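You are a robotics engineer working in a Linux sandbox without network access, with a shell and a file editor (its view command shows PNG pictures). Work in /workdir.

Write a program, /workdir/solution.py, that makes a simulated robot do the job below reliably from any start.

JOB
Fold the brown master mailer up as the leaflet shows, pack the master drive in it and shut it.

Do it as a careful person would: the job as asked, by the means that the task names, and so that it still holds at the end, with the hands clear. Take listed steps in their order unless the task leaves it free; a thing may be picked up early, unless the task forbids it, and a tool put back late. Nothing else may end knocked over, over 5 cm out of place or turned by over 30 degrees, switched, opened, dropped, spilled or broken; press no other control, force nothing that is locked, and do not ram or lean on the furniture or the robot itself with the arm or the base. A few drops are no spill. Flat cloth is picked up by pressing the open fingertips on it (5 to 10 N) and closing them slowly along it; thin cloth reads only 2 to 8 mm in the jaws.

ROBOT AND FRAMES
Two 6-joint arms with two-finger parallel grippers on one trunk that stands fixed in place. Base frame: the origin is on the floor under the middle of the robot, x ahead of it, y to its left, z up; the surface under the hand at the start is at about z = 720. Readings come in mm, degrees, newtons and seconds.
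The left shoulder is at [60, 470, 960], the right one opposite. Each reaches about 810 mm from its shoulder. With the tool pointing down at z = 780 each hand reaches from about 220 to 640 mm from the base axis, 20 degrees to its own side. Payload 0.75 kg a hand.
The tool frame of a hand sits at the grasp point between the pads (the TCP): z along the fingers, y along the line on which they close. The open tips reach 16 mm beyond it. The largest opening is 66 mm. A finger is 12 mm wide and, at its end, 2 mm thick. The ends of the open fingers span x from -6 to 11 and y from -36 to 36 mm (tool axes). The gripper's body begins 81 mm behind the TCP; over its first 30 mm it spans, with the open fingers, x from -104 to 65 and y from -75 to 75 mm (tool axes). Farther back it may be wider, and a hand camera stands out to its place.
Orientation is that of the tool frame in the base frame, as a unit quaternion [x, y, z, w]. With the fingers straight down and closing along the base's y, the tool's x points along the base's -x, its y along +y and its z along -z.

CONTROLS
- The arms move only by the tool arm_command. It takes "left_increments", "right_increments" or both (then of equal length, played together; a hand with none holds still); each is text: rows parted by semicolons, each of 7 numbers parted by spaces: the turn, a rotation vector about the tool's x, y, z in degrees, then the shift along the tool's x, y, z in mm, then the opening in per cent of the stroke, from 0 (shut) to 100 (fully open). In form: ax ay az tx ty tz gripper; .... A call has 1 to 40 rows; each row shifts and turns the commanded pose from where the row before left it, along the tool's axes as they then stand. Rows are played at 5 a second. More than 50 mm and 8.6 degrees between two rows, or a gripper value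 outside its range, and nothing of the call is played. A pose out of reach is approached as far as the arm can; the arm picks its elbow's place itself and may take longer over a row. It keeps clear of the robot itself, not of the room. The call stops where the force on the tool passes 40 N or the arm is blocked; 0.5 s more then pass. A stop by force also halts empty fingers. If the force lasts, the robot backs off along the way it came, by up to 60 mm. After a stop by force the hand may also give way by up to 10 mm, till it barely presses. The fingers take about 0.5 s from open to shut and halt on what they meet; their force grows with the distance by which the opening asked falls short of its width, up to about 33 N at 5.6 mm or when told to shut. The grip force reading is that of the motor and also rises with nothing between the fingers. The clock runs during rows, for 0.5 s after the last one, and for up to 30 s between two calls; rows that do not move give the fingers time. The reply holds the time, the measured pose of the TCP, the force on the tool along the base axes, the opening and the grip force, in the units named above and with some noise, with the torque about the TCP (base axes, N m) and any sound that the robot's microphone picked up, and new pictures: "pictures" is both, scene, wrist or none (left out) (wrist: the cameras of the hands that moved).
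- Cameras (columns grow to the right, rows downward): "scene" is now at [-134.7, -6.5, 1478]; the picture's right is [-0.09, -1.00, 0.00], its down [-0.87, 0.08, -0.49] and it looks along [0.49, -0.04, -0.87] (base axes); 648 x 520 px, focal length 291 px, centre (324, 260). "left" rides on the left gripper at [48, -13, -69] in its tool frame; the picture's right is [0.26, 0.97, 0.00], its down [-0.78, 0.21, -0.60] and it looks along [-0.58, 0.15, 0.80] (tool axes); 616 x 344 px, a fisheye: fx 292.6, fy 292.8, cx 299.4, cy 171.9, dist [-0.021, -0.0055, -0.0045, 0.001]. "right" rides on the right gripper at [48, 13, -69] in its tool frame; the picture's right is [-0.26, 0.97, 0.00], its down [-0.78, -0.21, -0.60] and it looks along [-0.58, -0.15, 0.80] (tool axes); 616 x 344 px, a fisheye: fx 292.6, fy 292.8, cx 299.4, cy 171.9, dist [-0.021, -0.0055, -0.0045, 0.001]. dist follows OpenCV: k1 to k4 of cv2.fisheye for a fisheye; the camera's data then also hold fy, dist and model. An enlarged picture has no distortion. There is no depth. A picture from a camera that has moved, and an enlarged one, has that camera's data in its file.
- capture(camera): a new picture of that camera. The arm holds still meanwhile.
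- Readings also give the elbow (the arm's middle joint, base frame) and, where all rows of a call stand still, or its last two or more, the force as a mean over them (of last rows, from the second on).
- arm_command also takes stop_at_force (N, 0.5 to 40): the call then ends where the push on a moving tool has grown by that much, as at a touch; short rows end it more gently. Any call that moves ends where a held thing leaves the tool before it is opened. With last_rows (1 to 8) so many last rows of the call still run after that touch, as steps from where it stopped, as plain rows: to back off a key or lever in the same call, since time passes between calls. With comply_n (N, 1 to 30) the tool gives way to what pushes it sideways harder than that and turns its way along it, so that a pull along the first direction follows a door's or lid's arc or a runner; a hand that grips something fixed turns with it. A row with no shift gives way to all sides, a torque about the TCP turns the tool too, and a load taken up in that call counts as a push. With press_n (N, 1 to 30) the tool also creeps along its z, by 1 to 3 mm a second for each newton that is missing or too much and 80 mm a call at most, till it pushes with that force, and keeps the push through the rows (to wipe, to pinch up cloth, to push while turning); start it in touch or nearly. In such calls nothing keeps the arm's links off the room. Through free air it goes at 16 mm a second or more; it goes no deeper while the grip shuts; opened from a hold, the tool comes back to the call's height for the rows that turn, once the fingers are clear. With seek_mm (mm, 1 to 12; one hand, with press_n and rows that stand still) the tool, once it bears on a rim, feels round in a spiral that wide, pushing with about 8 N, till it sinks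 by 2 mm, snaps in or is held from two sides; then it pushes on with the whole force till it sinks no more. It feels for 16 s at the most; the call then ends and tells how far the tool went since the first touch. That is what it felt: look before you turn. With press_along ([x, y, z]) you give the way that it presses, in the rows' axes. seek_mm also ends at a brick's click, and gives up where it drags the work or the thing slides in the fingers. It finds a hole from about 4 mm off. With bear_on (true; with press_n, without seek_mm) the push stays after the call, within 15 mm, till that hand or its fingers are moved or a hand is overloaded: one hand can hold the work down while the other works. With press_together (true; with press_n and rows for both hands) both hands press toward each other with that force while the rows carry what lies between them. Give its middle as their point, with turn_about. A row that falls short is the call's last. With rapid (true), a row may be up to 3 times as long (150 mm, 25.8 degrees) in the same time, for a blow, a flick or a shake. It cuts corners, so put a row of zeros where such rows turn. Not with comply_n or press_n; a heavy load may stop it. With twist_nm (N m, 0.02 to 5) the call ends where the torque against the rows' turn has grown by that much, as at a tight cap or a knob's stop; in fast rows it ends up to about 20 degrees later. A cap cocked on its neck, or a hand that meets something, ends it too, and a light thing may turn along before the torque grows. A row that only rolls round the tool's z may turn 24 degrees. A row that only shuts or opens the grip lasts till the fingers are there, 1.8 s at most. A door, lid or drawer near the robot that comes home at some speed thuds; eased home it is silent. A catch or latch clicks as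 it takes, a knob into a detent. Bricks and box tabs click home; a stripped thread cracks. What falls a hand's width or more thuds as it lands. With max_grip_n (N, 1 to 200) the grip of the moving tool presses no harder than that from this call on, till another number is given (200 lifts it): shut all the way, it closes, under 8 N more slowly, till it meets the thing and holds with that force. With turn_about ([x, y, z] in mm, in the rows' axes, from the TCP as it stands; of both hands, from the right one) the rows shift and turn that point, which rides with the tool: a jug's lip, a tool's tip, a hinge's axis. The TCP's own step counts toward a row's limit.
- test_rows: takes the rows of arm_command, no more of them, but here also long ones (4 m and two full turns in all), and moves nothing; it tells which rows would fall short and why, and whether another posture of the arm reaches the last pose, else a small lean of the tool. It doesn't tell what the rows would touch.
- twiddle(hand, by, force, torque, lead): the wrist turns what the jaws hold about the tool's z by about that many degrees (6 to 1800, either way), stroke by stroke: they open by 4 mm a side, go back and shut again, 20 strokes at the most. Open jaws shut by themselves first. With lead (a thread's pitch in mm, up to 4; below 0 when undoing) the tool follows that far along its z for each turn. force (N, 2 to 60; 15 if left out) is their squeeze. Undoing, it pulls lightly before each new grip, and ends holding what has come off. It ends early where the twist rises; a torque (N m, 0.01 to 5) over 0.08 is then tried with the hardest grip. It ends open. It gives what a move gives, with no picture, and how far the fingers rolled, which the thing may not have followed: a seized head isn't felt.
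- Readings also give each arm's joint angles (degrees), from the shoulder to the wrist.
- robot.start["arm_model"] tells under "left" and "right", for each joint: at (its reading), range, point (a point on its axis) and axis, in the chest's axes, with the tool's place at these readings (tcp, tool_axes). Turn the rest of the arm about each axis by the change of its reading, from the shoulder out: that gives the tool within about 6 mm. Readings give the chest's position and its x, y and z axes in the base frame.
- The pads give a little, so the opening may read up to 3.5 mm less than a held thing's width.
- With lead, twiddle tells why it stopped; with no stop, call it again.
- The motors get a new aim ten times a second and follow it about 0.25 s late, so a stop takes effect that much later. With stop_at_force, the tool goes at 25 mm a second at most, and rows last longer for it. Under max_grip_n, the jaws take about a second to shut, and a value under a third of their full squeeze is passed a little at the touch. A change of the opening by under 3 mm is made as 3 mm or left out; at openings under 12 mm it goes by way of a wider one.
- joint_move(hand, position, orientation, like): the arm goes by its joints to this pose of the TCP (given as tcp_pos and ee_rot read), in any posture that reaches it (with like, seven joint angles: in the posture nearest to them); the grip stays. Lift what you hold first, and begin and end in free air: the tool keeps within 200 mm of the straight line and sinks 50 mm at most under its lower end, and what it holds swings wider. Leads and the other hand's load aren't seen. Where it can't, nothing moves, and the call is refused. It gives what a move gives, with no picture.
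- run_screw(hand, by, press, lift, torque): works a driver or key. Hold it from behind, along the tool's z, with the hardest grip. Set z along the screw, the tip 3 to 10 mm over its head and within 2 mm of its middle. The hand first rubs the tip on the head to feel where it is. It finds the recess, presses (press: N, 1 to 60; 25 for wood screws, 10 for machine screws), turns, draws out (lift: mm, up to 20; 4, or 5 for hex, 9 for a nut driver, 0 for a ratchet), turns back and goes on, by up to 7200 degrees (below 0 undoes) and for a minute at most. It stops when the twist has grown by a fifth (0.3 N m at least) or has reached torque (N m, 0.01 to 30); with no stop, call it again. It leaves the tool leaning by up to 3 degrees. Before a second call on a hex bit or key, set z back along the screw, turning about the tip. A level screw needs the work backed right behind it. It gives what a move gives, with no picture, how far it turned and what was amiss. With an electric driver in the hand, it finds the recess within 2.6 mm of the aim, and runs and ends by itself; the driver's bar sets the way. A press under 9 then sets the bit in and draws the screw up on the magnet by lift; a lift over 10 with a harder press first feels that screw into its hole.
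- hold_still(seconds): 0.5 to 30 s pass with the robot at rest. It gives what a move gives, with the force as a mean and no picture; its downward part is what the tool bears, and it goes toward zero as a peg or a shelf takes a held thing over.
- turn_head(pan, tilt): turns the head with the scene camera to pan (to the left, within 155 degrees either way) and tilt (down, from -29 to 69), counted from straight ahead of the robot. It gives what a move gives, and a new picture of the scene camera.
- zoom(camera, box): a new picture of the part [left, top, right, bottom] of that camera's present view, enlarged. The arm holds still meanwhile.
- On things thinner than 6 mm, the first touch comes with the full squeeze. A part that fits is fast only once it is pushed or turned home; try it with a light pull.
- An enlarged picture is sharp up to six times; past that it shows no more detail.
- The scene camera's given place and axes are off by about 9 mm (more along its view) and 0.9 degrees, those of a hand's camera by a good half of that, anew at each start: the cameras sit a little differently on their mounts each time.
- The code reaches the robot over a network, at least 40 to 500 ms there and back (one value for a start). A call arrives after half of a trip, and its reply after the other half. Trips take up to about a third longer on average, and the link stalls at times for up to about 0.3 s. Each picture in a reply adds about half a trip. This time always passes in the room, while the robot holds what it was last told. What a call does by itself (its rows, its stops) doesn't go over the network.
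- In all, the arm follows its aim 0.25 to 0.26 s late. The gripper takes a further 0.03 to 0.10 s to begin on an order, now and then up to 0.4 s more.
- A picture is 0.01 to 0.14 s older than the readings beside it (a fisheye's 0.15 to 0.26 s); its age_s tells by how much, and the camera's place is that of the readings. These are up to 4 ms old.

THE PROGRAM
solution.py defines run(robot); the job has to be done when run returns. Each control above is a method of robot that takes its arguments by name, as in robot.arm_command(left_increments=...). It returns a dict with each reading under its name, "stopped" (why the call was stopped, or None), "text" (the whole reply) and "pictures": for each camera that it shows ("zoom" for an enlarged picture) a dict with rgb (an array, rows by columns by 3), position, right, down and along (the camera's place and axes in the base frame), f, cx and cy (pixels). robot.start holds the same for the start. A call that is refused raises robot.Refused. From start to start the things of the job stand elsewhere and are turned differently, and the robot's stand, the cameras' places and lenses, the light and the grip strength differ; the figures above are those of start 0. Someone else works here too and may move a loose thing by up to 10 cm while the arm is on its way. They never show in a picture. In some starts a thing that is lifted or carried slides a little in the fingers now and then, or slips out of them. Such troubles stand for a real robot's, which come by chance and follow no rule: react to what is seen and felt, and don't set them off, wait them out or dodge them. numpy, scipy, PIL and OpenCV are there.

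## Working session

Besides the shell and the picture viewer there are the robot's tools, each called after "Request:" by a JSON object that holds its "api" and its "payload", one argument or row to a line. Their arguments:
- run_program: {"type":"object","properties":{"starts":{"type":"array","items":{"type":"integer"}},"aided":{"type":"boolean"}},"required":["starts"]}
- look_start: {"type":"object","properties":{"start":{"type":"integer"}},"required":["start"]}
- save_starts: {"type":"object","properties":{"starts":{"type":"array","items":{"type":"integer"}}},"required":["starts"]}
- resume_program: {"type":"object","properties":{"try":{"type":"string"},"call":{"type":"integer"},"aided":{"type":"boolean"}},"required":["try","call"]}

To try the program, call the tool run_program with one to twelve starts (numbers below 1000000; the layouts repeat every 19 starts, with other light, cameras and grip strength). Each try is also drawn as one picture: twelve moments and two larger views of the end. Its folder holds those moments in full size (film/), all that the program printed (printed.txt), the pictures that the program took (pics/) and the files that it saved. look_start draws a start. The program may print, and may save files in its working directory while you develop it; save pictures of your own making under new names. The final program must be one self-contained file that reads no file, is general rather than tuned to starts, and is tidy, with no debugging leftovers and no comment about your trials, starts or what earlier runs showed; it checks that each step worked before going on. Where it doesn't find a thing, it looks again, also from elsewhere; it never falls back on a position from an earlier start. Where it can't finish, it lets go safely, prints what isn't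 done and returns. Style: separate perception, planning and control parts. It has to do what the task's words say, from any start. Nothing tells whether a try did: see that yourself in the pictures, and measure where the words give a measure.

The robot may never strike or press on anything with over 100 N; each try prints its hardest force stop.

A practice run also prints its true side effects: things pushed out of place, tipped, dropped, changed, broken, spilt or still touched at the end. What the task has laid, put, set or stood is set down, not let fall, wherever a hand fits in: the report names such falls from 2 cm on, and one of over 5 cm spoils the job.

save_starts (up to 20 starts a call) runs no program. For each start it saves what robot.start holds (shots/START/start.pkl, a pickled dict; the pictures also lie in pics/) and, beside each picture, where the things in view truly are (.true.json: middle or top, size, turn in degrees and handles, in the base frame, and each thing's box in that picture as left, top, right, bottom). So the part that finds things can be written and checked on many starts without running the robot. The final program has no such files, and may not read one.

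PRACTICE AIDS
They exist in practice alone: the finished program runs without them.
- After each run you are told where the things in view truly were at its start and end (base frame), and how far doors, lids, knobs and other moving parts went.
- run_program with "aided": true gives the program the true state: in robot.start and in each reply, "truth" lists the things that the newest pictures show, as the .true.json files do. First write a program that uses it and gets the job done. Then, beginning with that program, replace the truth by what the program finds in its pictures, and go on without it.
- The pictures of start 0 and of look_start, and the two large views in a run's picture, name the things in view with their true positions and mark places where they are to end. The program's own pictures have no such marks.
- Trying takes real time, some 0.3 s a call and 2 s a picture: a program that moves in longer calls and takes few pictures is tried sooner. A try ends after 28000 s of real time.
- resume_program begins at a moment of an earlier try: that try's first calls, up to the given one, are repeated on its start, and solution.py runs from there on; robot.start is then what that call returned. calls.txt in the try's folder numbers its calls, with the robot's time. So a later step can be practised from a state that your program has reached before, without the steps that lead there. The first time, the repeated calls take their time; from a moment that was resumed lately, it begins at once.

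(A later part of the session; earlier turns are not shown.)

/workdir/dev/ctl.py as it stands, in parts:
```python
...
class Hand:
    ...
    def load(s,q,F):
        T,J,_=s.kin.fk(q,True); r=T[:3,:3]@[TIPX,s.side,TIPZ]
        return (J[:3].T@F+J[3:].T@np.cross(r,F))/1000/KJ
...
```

```bash
cd /workdir && python3 - <<'E'
import pickle,numpy as np
s=pickle.load(open('shots/14/start.pkl','rb')); print(s.keys()); m=s['arm_model']
for h in m:
    for k,v in m[h].items(): print(h,k,np.round(np.array(v),2).tolist() if not isinstance(v,str) else v)
L=pickle.load(open('runs/018_start14/rec.pkl','rb'))
for i in (4,8,21,25,26): print(i,L[i][2]['left_joint angles'],L[i][2]['right_joint angles'])
print(L[21][2]['text'])
E
cat dev/plat.py | head -30
```

```text
dict_keys(['stopped', 'text', 'time', 'left_tcp_pos', 'left_ee_rot', 'left_wrist_force', 'left_wrist_torque', 'left_opening', 'left_grasp_force', 'left_joint angles', 'left_elbow', 'right_tcp_pos', 'right_ee_rot', 'right_wrist_force', 'right_wrist_torque', 'right_opening', 'right_grasp_force', 'right_joint angles', 'right_elbow', 'chest position', 'chest axes', 'head pan, tilt', 'pictures', 'arm_model'])
left at [62.54, 29.78, 0.0, 48.66, 0.13, 102.53, 62.26]
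left range [[-175.0, 175.0], [-104.0, 70.0], [0.0, 0.0], [2.0, 178.0], [-175.0, 175.0], [-105.0, 126.0], [-175.0, 175.0]]
left point [[60.0, 470.0, -48.1], [60.0, 470.0, 0.0], [60.0, 470.0, 0.0], [152.6, 291.9, 230.8], [242.9, 118.0, 270.8], [288.1, 31.1, 290.9], [287.1, 32.6, 186.1]]
left axis [[0.0, 0.0, -1.0], [0.89, 0.46, 0.0], [0.0, 0.0, 0.0], [0.89, 0.46, 0.0], [-0.45, 0.87, -0.2], [0.89, 0.46, -0.0], [0.01, -0.01, 1.0]]
exec(open('dev/fit0.py').read())
from scipy.ndimage import map_coordinates
for s in range(19):
    d=pickle.load(open(f'shots/{s}/start.pkl','rb')); pic=d['pictures']['scene']; v=pic['rgb'].astype(float).sum(2)
    xs=np.arange(100,330,1.); e=[]
    for y in range(-150,300,25):
        q=proj(pic,np.c_[xs,xs*0+y,xs*0+720]); p=map_coordinates(v,[q[:,1]-.5,q[:,0]-.5],order=1); e.append(xs[np.argmax(p[4:]-p[:-4])+2])
    x=np.median(e); c=pic['position']
    print(s,c,d['head pan, tilt'],'f',pic['f'],'shadow x',x,' edge x if top 833/800: %.0f %.0f'%tuple(c[0]+(x-c[0])*(c[2]-z)/(c[2]-720) for z in (833,800)))
L=pickle.load(open('runs/004_start12/log.pkl','rb')); he=pickle.load(open('dev/he_004_start12.pkl','rb'))
pics=[r for t,r in L if t.startswith('pic')]; ims=[]
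for i in (5,6,11,13):
    r=pics[i]; pic=moved(r['pictures']['left'],he[i][2],pose_of(r,'left')[:3,3]); im=cv2.resize(pic['rgb'],None,fx=1.3,fy=1.3); im=(255*(im/255.)**.6).astype(np.uint8)
    for (x,z,c) in ((150,720,(255,0,0)),(100,720,(255,0,255)),(167,833,(0,0,255)),(167,800,(0,255,255))):
        q=proj(pic,np.c_[np.full(30,x),np.linspace(-200,400,30),np.full(30,z)])*1.3
        for a in q: cv2.circle(im,tuple(a.astype(int)),2,c,-1)
    ims.append(im); print(pic['position'])
cv2.imwrite('pics/t.png',np.vstack([np.hstack(ims[:2]),np.hstack(ims[2:])])[...,::-1])
L=pickle.load(open('runs/007_start14/log.pkl','rb'))
for t,r in L[8:28]:
    T=truth(r); print(t,r['time'],[T[k]['now'] for k in ('left outer wall','left wall top','left inner wall')],end='; ')Traceback (most recent call last):
    return bound(*args, **kwds)
numpy._core._exceptions._UFuncOutputCastingError: Cannot cast ufunc 'multiply' output from dtype('float64') to dtype('bool') with casting rule 'same_kind'

During handling of the above exception, another exception occurred:

Traceback (most recent call last):
  File "<stdin>", line 4, in <module>
numpy._core._exceptions._UFuncOutputCastingError: Cannot cast ufunc 'multiply' output from dtype('float64') to dtype('bool') with casting rule 'same_kind'
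```

View /workdir/runs/019_start14/film.png

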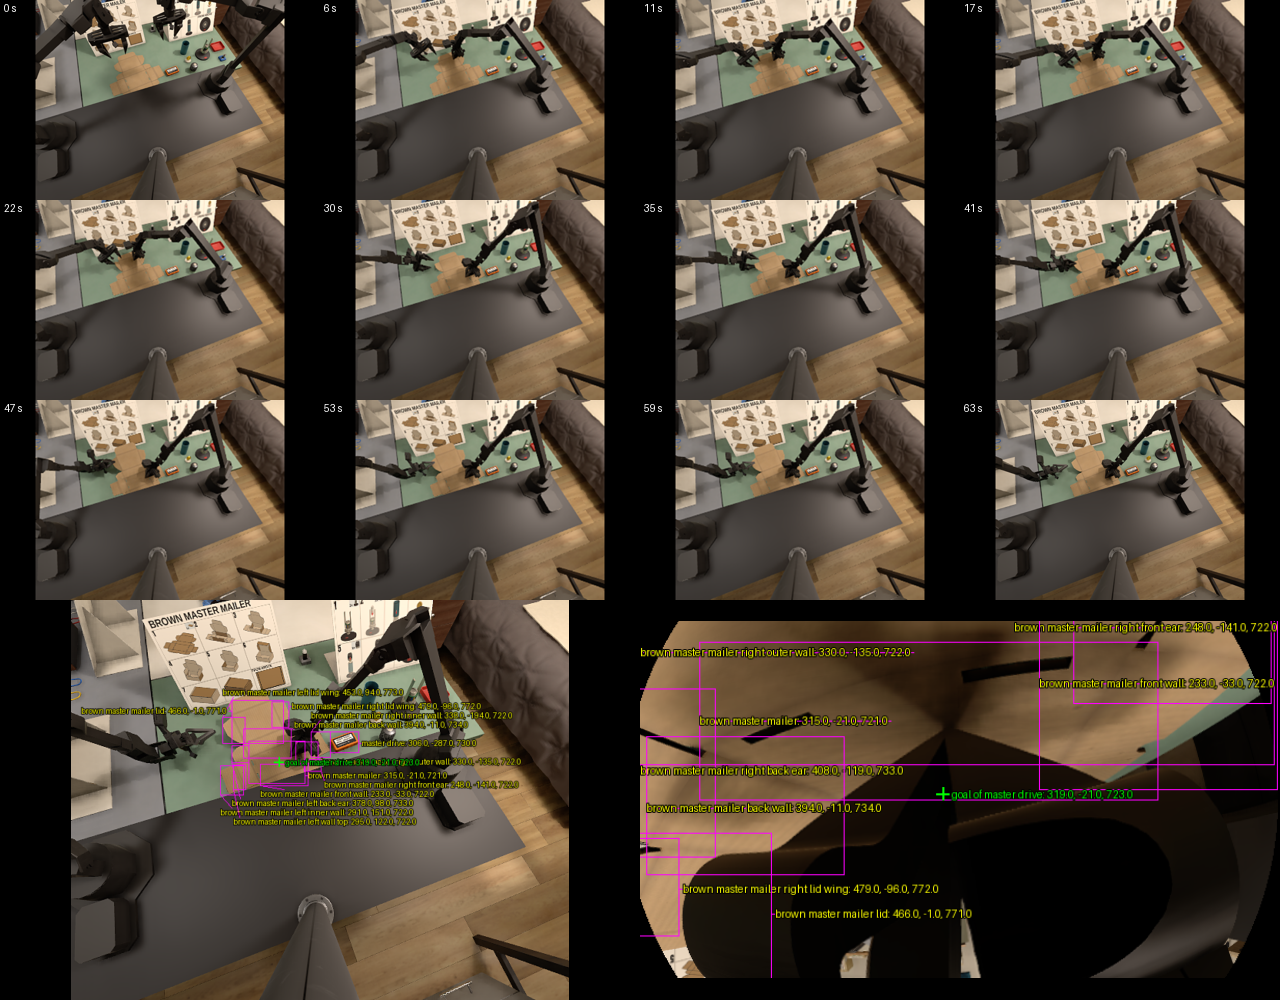

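```bash
cd /workdir; ls; ls dev runs; cat dev/lib0.py dev/kin.py dev/ctl.py dev/geo.py
```

```text
dev
pics
runs
shots
solution.py
start0
dev:
an1.py
an2.py
an3.py
an4.py
an5.py
an6.py
an7.py
an8.py
ctl.py
e1.py
e10.py
e11.py
e12.py
e13.py
e2.py
e3.py
e4.py
e5.py
e6.py
e7.py
e8.py
e9.py
fit0.py
geo.py
he_004_start12.pkl
he_004_start5.pkl
kin.py
lay.py
lib0.py
mon.py
plat.py
rect.py
tab.py

runs:
002_start0
003_start8
004_start12
004_start5
005_start12
005_start3
005_start6
006_start14
007_start14
008_start14
009_start14
010_start14
011_start14
012_start14
013_start14
014_start14
015_start14
016_start14
017_start14
018_start14
019_start14
import numpy as np, pickle, json, time
import cv2
from scipy.spatial.transform import Rotation as Rot
np.set_printoptions(precision=1,suppress=True,linewidth=200)
def proj(pic,P):
    P=np.atleast_2d(P)-pic['position']
    x,y,z=P@pic['right'],P@pic['down'],P@pic['along']
    if pic.get('model')=='fisheye':
        r=np.hypot(x,y)+1e-9; t=np.arctan2(r,z); k=pic['dist']; t2=t*t
        d=t*(1+t2*(k[0]+t2*(k[1]+t2*(k[2]+t2*k[3]))))/r
        return np.c_[pic['cx']+pic['f']*x*d,pic['cy']+pic['fy']*y*d]
    return np.c_[pic['cx']+pic['f']*x/z,pic['cy']+pic['f']*y/z]
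LOG=[]
def keep(tag,r,**kw):
    r=dict(r); r.update(kw); LOG.append((tag,r))
    return r
def dump(): pickle.dump(LOG,open('log.pkl','wb'))
def truth(r):
    t=r.get('truth',[])
    return {x['name'].replace('brown master mailer','').strip() or 'base':x for x in t}
def rowtxt(rows): return '; '.join(' '.join('%.4f'%v for v in r) for r in rows)
def Rz(a): return Rot.from_euler('z',a,degrees=True).as_matrix()
def Ry(a): return Rot.from_euler('y',a,degrees=True).as_matrix()
def Rx(a): return Rot.from_euler('x',a,degrees=True).as_matrix()
DOWN=np.diag([-1.,1,-1])
def H(R,p):
    T=np.eye(4); T[:3,:3]=R; T[:3,3]=p; return T
def inv(T): return H(T[:3,:3].T,-T[:3,:3].T@T[:3,3])
def pose_of(r,h): return H(Rot.from_quat(r[h+'_ee_rot']).as_matrix(),r[h+'_tcp_pos'])
def interp(A,B,s):
    w=Rot.from_matrix(A[:3,:3].T@B[:3,:3]).as_rotvec()
    return H(A[:3,:3]@Rot.from_rotvec(w*s).as_matrix(),A[:3,3]+(B[:3,3]-A[:3,3])*s)
def dist(A,B):
    return np.linalg.norm(A[:3,3]-B[:3,3]),np.degrees(Rot.from_matrix(A[:3,:3].T@B[:3,:3]).magnitude())
def row(A,B,g):
    D=inv(A)@B
    return list(np.degrees(Rot.from_matrix(D[:3,:3]).as_rotvec()))+list(D[:3,3])+[g]
class Raw:
    def __init__(s,robot): s.r=robot; s.cmd={}; s.g={'left':100,'right':100}
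    def jm(s,h,T):
        r=s.r.joint_move(hand=h,position=list(map(float,T[:3,3])),orientation=list(map(float,Rot.from_matrix(T[:3,:3]).as_quat())))
        s.cmd[h]=T.copy(); return keep('jm',r,cmd=dict(s.cmd))
    def go(s,tg,step=30,ang=8,g=None,pictures='none',tag='go',**kw):
        n=1
        for h,T in tg.items():
            d,a=dist(s.cmd[h],T); n=max(n,int(np.ceil(d/step)),int(np.ceil(a/ang)))
        a={}
        for h,T in tg.items():
            if g is not None: s.g[h]=g
            P=[interp(s.cmd[h],T,i/n) for i in range(n+1)]
            a[h+'_increments']=rowtxt([row(P[i],P[i+1],s.g[h]) for i in range(n)])
            s.cmd[h]=T.copy()
        r=s.r.arm_command(pictures=pictures,**a,**kw)
        if r['stopped']: print('STOPPED',r['stopped'])
        return keep(tag,r,cmd=dict(s.cmd))
# ideal kinematics
def _rot(ax,a):
    return Rot.from_rotvec(np.asarray(ax,float)*a).as_matrix()
class Kin:
    def __init__(s,model,chest=(0,0,960)):
        idx=[0,1,3,4,5,6]; s.idx=idx
        s.q0=np.radians(np.array(model['at'])[idx]); s.pt=np.array(model['point'])[idx]+chest
        s.ax=np.array(model['axis'])[idx]; s.ax/=np.linalg.norm(s.ax,axis=1)[:,None]
        s.lim=np.radians(np.array(model['range'])[idx])
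        R=np.array(model['tool_axes']).T; u,_,v=np.linalg.svd(R)
        s.T0=H(u@v,np.array(model['tcp'])+chest)
    def fk(s,q,jac=False):
        T=np.eye(4); A=[];P=[]
        for i in range(6):
            A.append(T[:3,:3]@s.ax[i]); P.append(T[:3,:3]@s.pt[i]+T[:3,3])
            R=_rot(s.ax[i],q[i]-s.q0[i]); T=T@H(R,s.pt[i]-R@s.pt[i])
        T=T@s.T0
        if not jac: return T
        A=np.array(A);P=np.array(P)
        return T,np.vstack([np.cross(A,T[:3,3]-P).T,A.T]),P
    def ik(s,T,q):
        q=np.array(q,float)
        for i in range(60):
            F,J,_=s.fk(q,True)
            e=np.r_[T[:3,3]-F[:3,3],200*Rot.from_matrix(T[:3,:3]@F[:3,:3].T).as_rotvec()]
            if np.abs(e).max()<1e-3: break
            J=J*np.array([1,1,1,200,200,200])[:,None]
            d=np.linalg.solve(J.T@J+np.eye(6)*4,J.T@e); q+=d*min(1,.3/np.abs(d).max())
        return q,np.abs(e).max()
SG={'left':1,'right':-1}
TIPX,TIPZ=3.,16.
KJ=np.array([80,265,227,60,100,30.])
def unit(v): v=np.array(v,float); return v/np.linalg.norm(v)
def tool(tip,z,y,side=0.,tx=TIPX):
    z=unit(z); y=np.array(y,float); y=unit(y-z*(y@z)); R=np.c_[np.cross(y,z),y,z]
    return H(R,np.array(tip,float)-R@[tx,side,TIPZ])
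class Hand:
    def __init__(s,name,model):
        s.name=name; s.kin=Kin(model); s.q=s.kin.q0.copy(); s.s=np.zeros(6); s.grip=100; s.side=0; s.F=np.zeros(3)
        s.goal=s.kin.T0.copy(); s.cmd=s.goal.copy()
    def lag(s,q):
        F,J,P=s.kin.fk(q,True)
        lev=np.array([np.cross((P[4]*.7+F[:3,3]*.3 if j<3 else F[:3,3])-P[j],[0,0,-1.])@J[3:,j] for j in range(6)])
        mid=np.array([0,-.92*lev[1]/417,-.49*lev[2]/265,-.04-.0038*lev[3],.03,-.04])
        half=np.array([.13,.72*lev[1]/417,.49*lev[2]/265,.32,.22,.22])
        return np.radians(mid+half*s.s)
    def load(s,q,F):
        T,J,_=s.kin.fk(q,True); r=T[:3,:3]@[TIPX,s.side,TIPZ]
        return (J[:3].T@F+J[3:].T@np.cross(r,F))/1000/KJ
    def rows(s,path):
        out=[]
        for T,g,F in path:
            q,e=s.kin.ik(T,s.q)
            if e>.5 or q[2]<.2: raise RuntimeError('reach %s %s %s'%(s.name,T[:3,3],np.degrees(q)))
            s.s=np.clip(s.s+np.degrees(q-s.q)/.08,-1,1); s.q=q; s.goal=T; s.grip=g
            s.F=F; C=s.kin.fk(q+s.lag(q)+s.load(q,F)); out.append(row(s.cmd,C,g)); s.cmd=C
        return out
    def via(s,Ts,g=None,step=25,ang=6):
        out=[]; A=s.goal; F0=s.F
        for T in Ts:
            T,F=T if isinstance(T,tuple) else (T,np.zeros(3))
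            d,a=dist(A,T); n=max(1,int(np.ceil(d/step)),int(np.ceil(a/ang)),int(np.ceil(np.linalg.norm(F-F0)/3)))
            out+=[(interp(A,T,x),s.grip if g is None else g,F0+(F-F0)*x) for x in np.arange(1,n+1)/n]; A=T; F0=F
        return out
    def anchor(s,r,gain=1.):
        q=s.kin.ik(pose_of(r,s.name),s.q)[0]; q=s.q+gain*(q-s.q)
        s.cmd=s.kin.fk(q+s.lag(q)); s.q=q; s.goal=s.kin.fk(q)
    def sync(s,r):
        s.F=np.zeros(3); s.goal=pose_of(r,s.name); s.cmd=s.goal.copy()
        s.q=s.kin.ik(s.goal,np.radians(np.array(r[s.name+'_joint angles'])[s.kin.idx]))[0]
OUT=[]; T00=time.time()
def say(*a):
    OUT.append(' '.join(str(x) for x in a)); open('out.txt','w').write('\n'.join(OUT)+'\n')
AB={'front wall':'F','back wall':'B','lid':'lid','tuck flap':'tuck','left front ear':'lfe','left back ear':'lbe','right front ear':'rfe','right back ear':'rbe','left outer wall':'lo','left wall top':'lt','left inner wall':'li','right outer wall':'ro','right wall top':'rt','right inner wall':'ri','left lid wing':'lw','right lid wing':'rw'}
def tstr(r):
    T=truth(r); s=''
    if 'base' in T: b=T['base']; s='%s y%g t%g'%([int(v) for v in b['centre']],b['yaw'],b['tilt'])
    return s+''.join((' %s=%.0f' if abs(T[k]['now'])>10 else ' %s=%.1f')%(v,T[k]['now']) for k,v in AB.items() if k in T and abs(T[k]['now'])>=.5)
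def extra(r): return ' '.join(l for l in r['text'].split('\n') if not l.startswith(('left_','right_','chest','head','time','left joints allow','right joints allow','stops so far','taken')))
class Bot:
    def __init__(s,robot):
        s.r=robot; s.last=robot.start; s.n=0
        s.h={h:Hand(h,MODEL(robot)[h]) for h in SG}; s.L=s.h['left']; s.R=s.h['right']; s.TM=np.eye(4)
    def note(s,tag,r,hands=()):
        s.last=r; s.n+=1; t='%d %.0f/%.0f %s %s'%(s.n,r.get('time',0),time.time()-T00,tag,tstr(r))
        for h in hands:
            M=pose_of(r,h); I=inv(s.TM); t+=' |%s tip%s err%s F%s o%.0f'%(h[0],(I@M@[TIPX,s.h[h].side,TIPZ,1])[:3],I[:3,:3]@(M[:3,3]-s.h[h].goal[:3,3]),(I[:3,:3]@r[h+'_wrist_force']).round(),r[h+'_opening'])
        say(t,'' if 'of its own' in r['text'] else extra(r)); keep(tag,r,goal={h:s.h[h].goal for h in SG}); return r
    def jm(s,h,T,tag='jm'):
        r=s.r.joint_move(hand=h,position=list(map(float,T[:3,3])),orientation=list(map(float,Rot.from_matrix(T[:3,:3]).as_quat())))
        s.h[h].sync(r); s.h[h].cmd=T.copy(); return s.note(tag,r,[h])
    def play(s,tag,pictures='none',**paths):
        n=max(len(p) for p in paths.values())
        paths={h:p+[p[-1]]*(n-len(p)) for h,p in paths.items()}
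        for i in range(0,n,40):
            r=s.r.arm_command(pictures=pictures if i+40>=n else 'none',**{h+'_increments':rowtxt(s.h[h].rows(p[i:i+40])) for h,p in paths.items()})
            if r['stopped']:
                for h in paths: s.h[h].sync(r)
            s.note(tag,r,paths)
            if r['stopped']: break
        return r
    def go(s,tag,g=None,step=25,ang=6,pictures='none',**tg):
        return s.play(tag,pictures,**{h:s.h[h].via(T if isinstance(T,list) else [T],g,step,ang) for h,T in tg.items()})
    def look(s,tag='scene'):
        r=s.r.capture(camera='scene'); s.cam=r['pictures']['scene']; return s.note(tag,r)
    def zoom(s,p,w,tag='zoom'):
        u=proj(s.cam,p)[0]; w=w*s.cam['f']/np.linalg.norm(p-s.cam['position'])
        return s.note(tag,s.r.zoom(camera='scene',box=[int(u[0]-w),int(u[1]-w*.8),int(u[0]+w),int(u[1]+w*.8)]))
    # mailer-frame helpers
    def setM(s,r):
        s.TM=true_pose(r)
    def tip(s,h): return (inv(s.TM)@pose_of(s.last,h)@[TIPX,s.h[h].side,TIPZ,1])[:3]
    def V(s,*p): return s.TM[:3,:3]@np.array(p,float)
    def P(s,*p): return (s.TM@np.r_[p,1])[:3]
sd=lambda a:np.sin(np.radians(a)); cd=lambda a:np.cos(np.radians(a))
def MODEL(robot): return robot.start['arm_model']
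RESUME=None
class Rec:
    def __init__(s,robot):
        s._r=robot; s.Refused=robot.Refused; s._old=[]
        if RESUME:
            import glob
            s._old=pickle.load(open(glob.glob('/workdir/runs/'+RESUME[0]+'*/rec.pkl')[0],'rb'))[:RESUME[1]+1]
        s.start=s._old[0][2] if s._old else robot.start; s._log=[('start',{},s.start)]
    def __getattr__(s,name):
        def f(**kw):
            i=len(s._log)
            if i<len(s._old):
                assert s._old[i][0]==name,(i,name,s._old[i][0]); r=s._old[i][2]
            else:
                try: r=getattr(s._r,name)(**kw)
                except s.Refused as e: r=dict(refused=str(e))
            s._log.append((name,kw,r))
            if 'refused' in r: raise s.Refused(r['refused'])
            return r
        return f
def run(robot):
    R=Rec(robot)
    try: main(R)
    finally: pickle.dump(R._log,open('rec.pkl','wb'))
MID=1.5
def _mir(P): return [(-u,v) for u,v in P][::-1]
def _sym(P): return list(P)+_mir(P)
# name: parent, point on hinge, outward direction, outline
PAN={'base':(None,None,None,_sym([(88.3,-56.5),(88.3,56.5)])),
 'F':('base',(0,-56.5),(0,-1),_sym([(0.1,-99),(5,-100.5),(8.6,-104),(10.2,-109.5),(84.8,-109.5),(84.8,-56.5)])),
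 'B':('base',(0,56.5),(0,1),_sym([(84.8,56.5),(84.8,109.6)])),
 'lid':('B',(0,109.6),(0,1),_sym([(77,109.6),(77,219.2)])),
 'tuck':('lid',(0,219.2),(0,1),_sym([(71.5,219.2),(71.5,245),(69,254),(62,262),(52,266)]))}
for _s,_k in ((1,'r'),(-1,'l')):
    _m=(lambda P:P) if _s>0 else _mir
    _e=[(84.8,59.6),(132,59.6),(135.6,63),(135.6,91.5),(111,105.8),(84.8,107.5)]
    PAN[_k+'be']=('B',(84.8*_s,0),(_s,0),_m(_e))
    PAN[_k+'fe']=('F',(84.8*_s,0),(_s,0),_m([(u,-v) for u,v in _e][::-1]))
    PAN[_k+'o']=('base',(88.3*_s,0),(_s,0),_m([(88.3,-58),(141.2,-58),(141.2,58),(88.3,58)]))
    PAN[_k+'t']=(_k+'o',(141.2*_s,0),(_s,0),_m([(141.2,-54.5),(148.1,-54.5),(148.1,54.5),(141.2,54.5)]))
    PAN[_k+'i']=(_k+'t',(148.1*_s,0),(_s,0),_m([(148.1,-54.5),(197,-51.3),(197,-41),(200,-39),(200,-21),(197,-19),(197,19),(200,21),(200,39),(197,41),(197,51.3),(148.1,54.5)]))
    PAN[_k+'w']=('lid',(77*_s,0),(_s,0),_m([(77,113),(88,114.5),(101,128),(111,142.5),(119.5,158.5),(119.5,198),(77,213)]))
def PT(name,ang):
    par,p,o,_=PAN[name]
    if par is None: return np.eye(4)
    R=Rot.from_rotvec(np.radians(ang.get(name,0))*np.array([o[1],-o[0],0.])).as_matrix(); c=np.array([p[0],p[1],MID])
    return PT(par,ang)@H(R,c-R@c)
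def ap(T,P): return np.asarray(P,float)@T[:3,:3].T+T[:3,3]
def angles(r): T=truth(r); return {v:T[k]['now'] for k,v in AB.items() if k in T}

def true_pose(r):
    T=truth(r); A=angles(r); b=T['base']; P=[(0,0)]; Q=[b['centre'][:2]]
    piv={'F':(0,-56.5),'B':(0,56.5),'lid':(0,109.6),'tuck':(0,219.2)}
    for s,k in ((1,'r'),(-1,'l')): piv.update({k+'o':(88.3*s,0),k+'t':(141.2*s,0),k+'i':(148.1*s,0),k+'be':(84.8*s,83.5),k+'fe':(84.8*s,-83.5)})
    for k,v in AB.items():
        if k in T and v in piv:
            par=PAN[v][0]; ok=True
            while par!='base': ok&=par in A; par=PAN[par][0]
            if ok: P.append(ap(PT(PAN[v][0],A),[*piv[v],MID])[:2]); Q.append(T[k]['pivot'][:2])
    P=np.array(P,float);Q=np.array(Q,float); p=P-P.mean(0); q=Q-Q.mean(0); y=np.radians(b['yaw'])
    yaw=np.degrees(np.arctan2((p[:,0]*q[:,1]-p[:,1]*q[:,0]).sum()+3e3*np.sin(y),(p*q).sum()+3e3*np.cos(y)))
    R=Rz(yaw); return H(R,[*(Q.mean(0)-R[:2,:2]@P.mean(0)),720])
```

```bash
cd /workdir; cat dev/e11.py; echo ------; cat dev/e13.py; echo ------; cat dev/mon.py; echo -----; cat dev/fit0.py
```

```text
def main(robot):
    B=Bot(robot); B.setM(robot.start); B.cam=robot.start['pictures']['scene']
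    M=lambda T:B.TM@T
    hold=lambda u,v,z,th=42:M(tool([u,v,z],[-sd(th),0,-cd(th)],[0,-1,0]))
    V=176
    sc=lambda u,z,th=20:M(tool([u,V,z],[sd(th),0,-cd(th)],[-1,0,0],side=B.L.side))
    B.L.side=34; B.L.grip=100
    B.jm('right',hold(40,172,130,30)); B.jm('left',sc(-127,90,20))
    B.go('hover',right=hold(40,172,20,30),g=0)
    B.go('press',right=[hold(40,172,3,30),(hold(40,172,3,30),B.V(0,0,-19))],step=6)
    B.look(); B.setM(B.last)
    B.go('hover',left=sc(-124,15))
    B.go('touch',left=[sc(-124,0),(sc(-124,-1),B.V(0,0,-6))],step=5); z0=B.tip('left')[2]
    B.go('slide',left=[(sc(-119.5,z0),B.V(2,0,-4)),(sc(-119,z0),B.V(8,0,-3))],step=3)
    for a in (2,10,18,25,32,40):
        B.go('arc',left=(sc(-77-42*cd(a),z0+43*sd(a)),B.V(14*cd(a)**2,0,0)),step=3)
    if angles(B.last)['lw']<5: return
    B.go('off',left=[sc(-128,34),sc(-135,12,50)],step=10)
    B.go('hover',right=[hold(40,172,25,30),hold(62,-18,20)])
    B.go('press',right=[hold(62,-18,4),(hold(62,-18,4),B.V(0,0,-14))],step=6)
    B.look(); B.setM(B.last)
    B.go('under',left=[sc(-130,3,55),sc(-100,3,55)],step=8)
    B.zoom(B.P(-100,V,20),120)
    G=tool([-90,V,MID],[1,0,0],[0,0,-1])
    def wing(b,l,w): return M(PT('lw',dict(B=b,lid=l,lw=w))@G)
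    A=B.L.goal; W=wing(2,4,36); B.L.side=0; Z=np.zeros(3)
    B.play('pinch',left=[(interp(A,W,s),100*(1-s),Z) for s in np.linspace(.125,1,8)]+[(W,0,Z)]*3)
    B.zoom(B.P(-100,V,20),120)
    for st in ((15,0,30),(40,0,10),(70,-10,0),(100,-30,0),(130,-50,0),(155,-70,0),(168,-82,0)):
        r=B.go('fold %s'%(st,),left=wing(*st),step=10,ang=5)
        if r['stopped']: break
    B.zoom(B.P(0,0,60),180)
    B.note('still',robot.hold_still(seconds=5))
    for st in ((130,-62,0),(95,-40,0)):
        r=B.go('back %s'%(st,),left=wing(*st),step=10,ang=5)
    B.go('open',left=B.L.goal,g=100)
    B.go('out',left=B.L.goal@H(np.eye(3),[0,0,-60]))
    B.zoom(B.P(0,50,60),180)
------
def main(robot):
    B=Bot(robot); B.setM(robot.start); B.cam=robot.start['pictures']['scene']
    M=lambda T:B.TM@T
    hold=lambda u,v,z,th=42:M(tool([u,v,z],[-sd(th),0,-cd(th)],[0,-1,0]))
    V=176
    sc=lambda u,z,th=20:M(tool([u,V,z],[sd(th),0,-cd(th)],[-1,0,0],side=B.L.side))
    B.L.side=34; B.L.grip=100
    B.jm('right',hold(40,172,130,30)); B.jm('left',sc(-127,90,20))
    B.go('hover',right=hold(40,172,20,30),g=0)
    B.go('press',right=[hold(40,172,3,30),(hold(40,172,3,30),B.V(0,0,-19))],step=6)
    B.look(); B.setM(B.last)
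    B.go('hover',left=sc(-124,15))
    B.go('touch',left=[sc(-124,0),(sc(-124,-1),B.V(0,0,-6))],step=5); z0=B.tip('left')[2]
    B.go('slide',left=[(sc(-119.5,z0),B.V(2,0,-4)),(sc(-119,z0),B.V(8,0,-3))],step=3)
    for a in (2,10,18,25,32,40):
        B.go('arc',left=(sc(-77-42*cd(a),z0+43*sd(a)),B.V(14*cd(a)**2,0,0)),step=3)
    if angles(B.last)['lw']<5: return
    B.go('off',left=[sc(-128,34),sc(-135,12,50)],step=10)
    B.go('hover',right=[hold(40,172,25,30),hold(62,-18,20)])
    B.go('press',right=[hold(62,-18,4),(hold(62,-18,4),B.V(0,0,-14))],step=6)
    B.look(); B.setM(B.last)
    B.go('under',left=[sc(-130,3,55),sc(-100,3,55)],step=8)
    B.zoom(B.P(-100,V,20),120)
    G=tool([-90,V,MID],[1,0,0],[0,0,-1])
    def wing(b,l,w): return M(PT('lw',dict(B=b,lid=l,lw=w))@G)
    A=B.L.goal; W=wing(2,4,36); B.L.side=0; Z=np.zeros(3)
    B.play('pinch',left=[(interp(A,W,s),100*(1-s),Z) for s in np.linspace(.125,1,8)]+[(W,0,Z)]*3)
    B.zoom(B.P(-100,V,20),120)
    for st in ((15,0,30),(40,0,10)):
        r=B.go('fold %s'%(st,),left=wing(*st),step=10,ang=5)
    for st,f in (((50,0,-10),2),((55,0,-25),2),((55,0,0),2),((60,-15,0),6),((70,-30,0),8),((80,-45,0),9),((100,-55,0),9),((130,-70,0),9)):
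        r=B.go('fold %s'%(st,),left=(wing(*st),B.V(0,-f*sd(st[0]),f*cd(st[0]))),step=10,ang=5)
        if r['stopped']: break
    B.zoom(B.P(0,50,60),180)
    B.go('relax',left=wing(60,-20,0),step=10)
    B.go('open',left=B.L.goal,g=100)
    B.go('out',left=B.L.goal@H(np.eye(3),[0,0,-60]))
    B.zoom(B.P(0,50,60),180)
RESUME=('018',24)
------
import sys,glob,cv2,numpy as np
d=sorted(glob.glob('/workdir/runs/'+sys.argv[1]+'*'))[-1]
fs=[f for f in sorted(glob.glob(d+'/pics/*.png')) if not f.split('/')[-1].startswith('000')]
if len(sys.argv)>2 and sys.argv[2]: fs=[f for f in fs if any(k in f.split('/')[-1] for k in sys.argv[2].split(','))]
if len(sys.argv)>3: fs=eval('fs['+sys.argv[3]+']')
n=3 if len(fs)<=9 else 4
w=520 if n==3 else 460; h=int(w*.8); ims=[]
for f in fs:
    im=cv2.imread(f); s=min(w/im.shape[1],h/im.shape[0]); im=cv2.resize(im,None,fx=s,fy=s,interpolation=cv2.INTER_AREA)
    o=np.zeros((h,w,3),np.uint8); o[:im.shape[0],:im.shape[1]]=im[:h,:w]; cv2.putText(o,f.split('/')[-1][:-4],(4,16),0,.55,(255,255,0),2); ims.append(o)
while len(ims)%n: ims.append(ims[0]*0)
cv2.imwrite('/workdir/pics/t.png',np.vstack([np.hstack(ims[i:i+n]) for i in range(0,len(ims),n)]))
-----
exec(open('dev/lib0.py').read())
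from scipy.optimize import least_squares
from scipy.ndimage import map_coordinates
# right half outline, counter-clockwise, from the front notch
HALF=[(0,-99),(5,-100.5),(8.6,-104),(10.2,-109.5),(84.8,-109.5),(84.8,-107.5),(111,-105.8),(135.6,-91.5),(135.6,-63),(132,-59.6),None,
 (140,-58),(140,-54.5),(197,-51.3),(197,-41),(200,-39),(200,-21),(197,-19),(197,19),(200,21),(200,39),(197,41),(197,51.3),(140,54.5),(140,58),None,
 (132,59.6),(135.6,63),(135.6,91.5),(111,105.8),(84.8,107.5),None,(88,114.5),(101,128),(111,142.5),(119.5,158.5),(119.5,198),(77,213),(77,219.2),(71.5,219.2),(71.5,245),(69,254),(62,262),(52,266),(0,266)]
def segs(half):
    S=[]
    for sg in (1,-1):
        for i in range(len(half)-1):
            a,b=half[i],half[i+1]
            if a is None or b is None: continue
            a=np.array([a[0]*sg,a[1]]);b=np.array([b[0]*sg,b[1]])
            S.append((a,b,i) if sg>0 else (b,a,i))
    return S
def samples(step=3):
    P=[];D=[];I=[]
    for a,b,i in segs(HALF):
        l=np.linalg.norm(b-a)
        if l<6: continue
        for t in np.arange(2,l-1.5,step): P.append(a+(b-a)*t/l); D.append((b-a)/l); I.append(i)
    return np.array(P),np.array(D),np.array(I)
def brown(rgb):
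    f=rgb.astype(np.float32)+4
    return np.log(f[...,0]/f[...,1])
def moved(pic,x,about):
    R=Rot.from_rotvec(x[3:]/300).as_matrix(); p=dict(pic)
    p['position']=about+R@(pic['position']-about)+x[:3]
    for k in ('right','down','along'): p[k]=R@pic[k]
    return p
def mailer_T(r):
    T=truth(r); c=np.array(T['base']['centre']); return H(Rz(T['base']['yaw']),[c[0],c[1],720])
def mask(pic):
    rgb=cv2.GaussianBlur(pic['rgb'],(0,0),.7); b=brown(rgb); v=rgb.astype(np.float32).sum(2)
    return b,v
def fitcam(pics,TM,about,x0=None,ranges=(30,20,12,6,3,3),th=3):
    P,D,I=samples(); N=np.c_[D[:,1],-D[:,0]]
    w=lambda A,z:np.c_[A,np.full(len(A),z)]@TM[:3,:3].T+TM[:3,3]
    x=np.zeros(6) if x0 is None else x0.copy()
    M=[mask(p) for p in pics]
    for rg in ranges:
        obs=[]
        for pic,(b,v) in zip(pics,M):
            pc=moved(pic,x,about)
            camm=inv(TM)[:3]@np.r_[pc['position'],1]
            W=w(P,th)
            q=proj(pc,W); t=proj(pc,w(P+D*.5,th))-q; t/=np.linalg.norm(t,axis=1)[:,None]
            n=np.c_[t[:,1],-t[:,0]]; n*=np.sign(((proj(pc,w(P+N*.5,th))-q)*n).sum(1))[:,None]
            facing=((camm[:2]-P)*N).sum(1)>0
            W[facing]=w(P[facing],0); q=proj(pc,W)
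            s=np.arange(-rg-3,rg+3.1,.5); Q=q[:,None]+n[:,None]*s[None,:,None]
            B=map_coordinates(b,[Q[...,1]-.5,Q[...,0]-.5],order=1,cval=np.nan); V=map_coordinates(v,[Q[...,1]-.5,Q[...,0]-.5],order=1,cval=0)
            sc=B[:,:-12]-B[:,12:]; ok=(B[:,:-12]>.12)&(B[:,12:]<.03)&(V[:,:-12]>150)&(V[:,12:]>120)
            g=(B[:,5:-7]-B[:,7:-5])*ok; g=np.nan_to_num(g)
            k=g.argmax(1); good=g.max(1)>.02
            e=np.zeros(len(k))
            for j in np.where(good)[0]:
                seg=B[j,k[j]:k[j]+13]; fr=np.clip((seg-seg[-1])/(seg[0]-seg[-1]),0,1); e[j]=s[k[j]]+.5*(fr.sum()-.5)
            obs.append((pic,W[good],n[good],(q+n*e[:,None])[good],I[good],facing[good],P[good],N[good]))
        def res(x): return np.concatenate([((proj(moved(pic,x,about),W)-q)*n).sum(1) for pic,W,n,q,*_ in obs]+[x*.01])
        x=least_squares(res,x,loss='cauchy',f_scale=max(.7,rg/5)).x
    r=res(x)[:-6]
    return x,r,obs
def overlay(pic,TM,sc=1):
    im=cv2.resize(pic['rgb'],None,fx=sc,fy=sc,interpolation=cv2.INTER_CUBIC)
    for a,b,i in segs(HALF):
        A=np.linspace(a,b,8); q=proj(pic,np.c_[A,np.full(8,3)]@TM[:3,:3].T+TM[:3,3])*sc-.5
        cv2.polylines(im,[(q*16).astype(np.int32)],False,(255,0,255),1,cv2.LINE_AA,4)
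    return im
```

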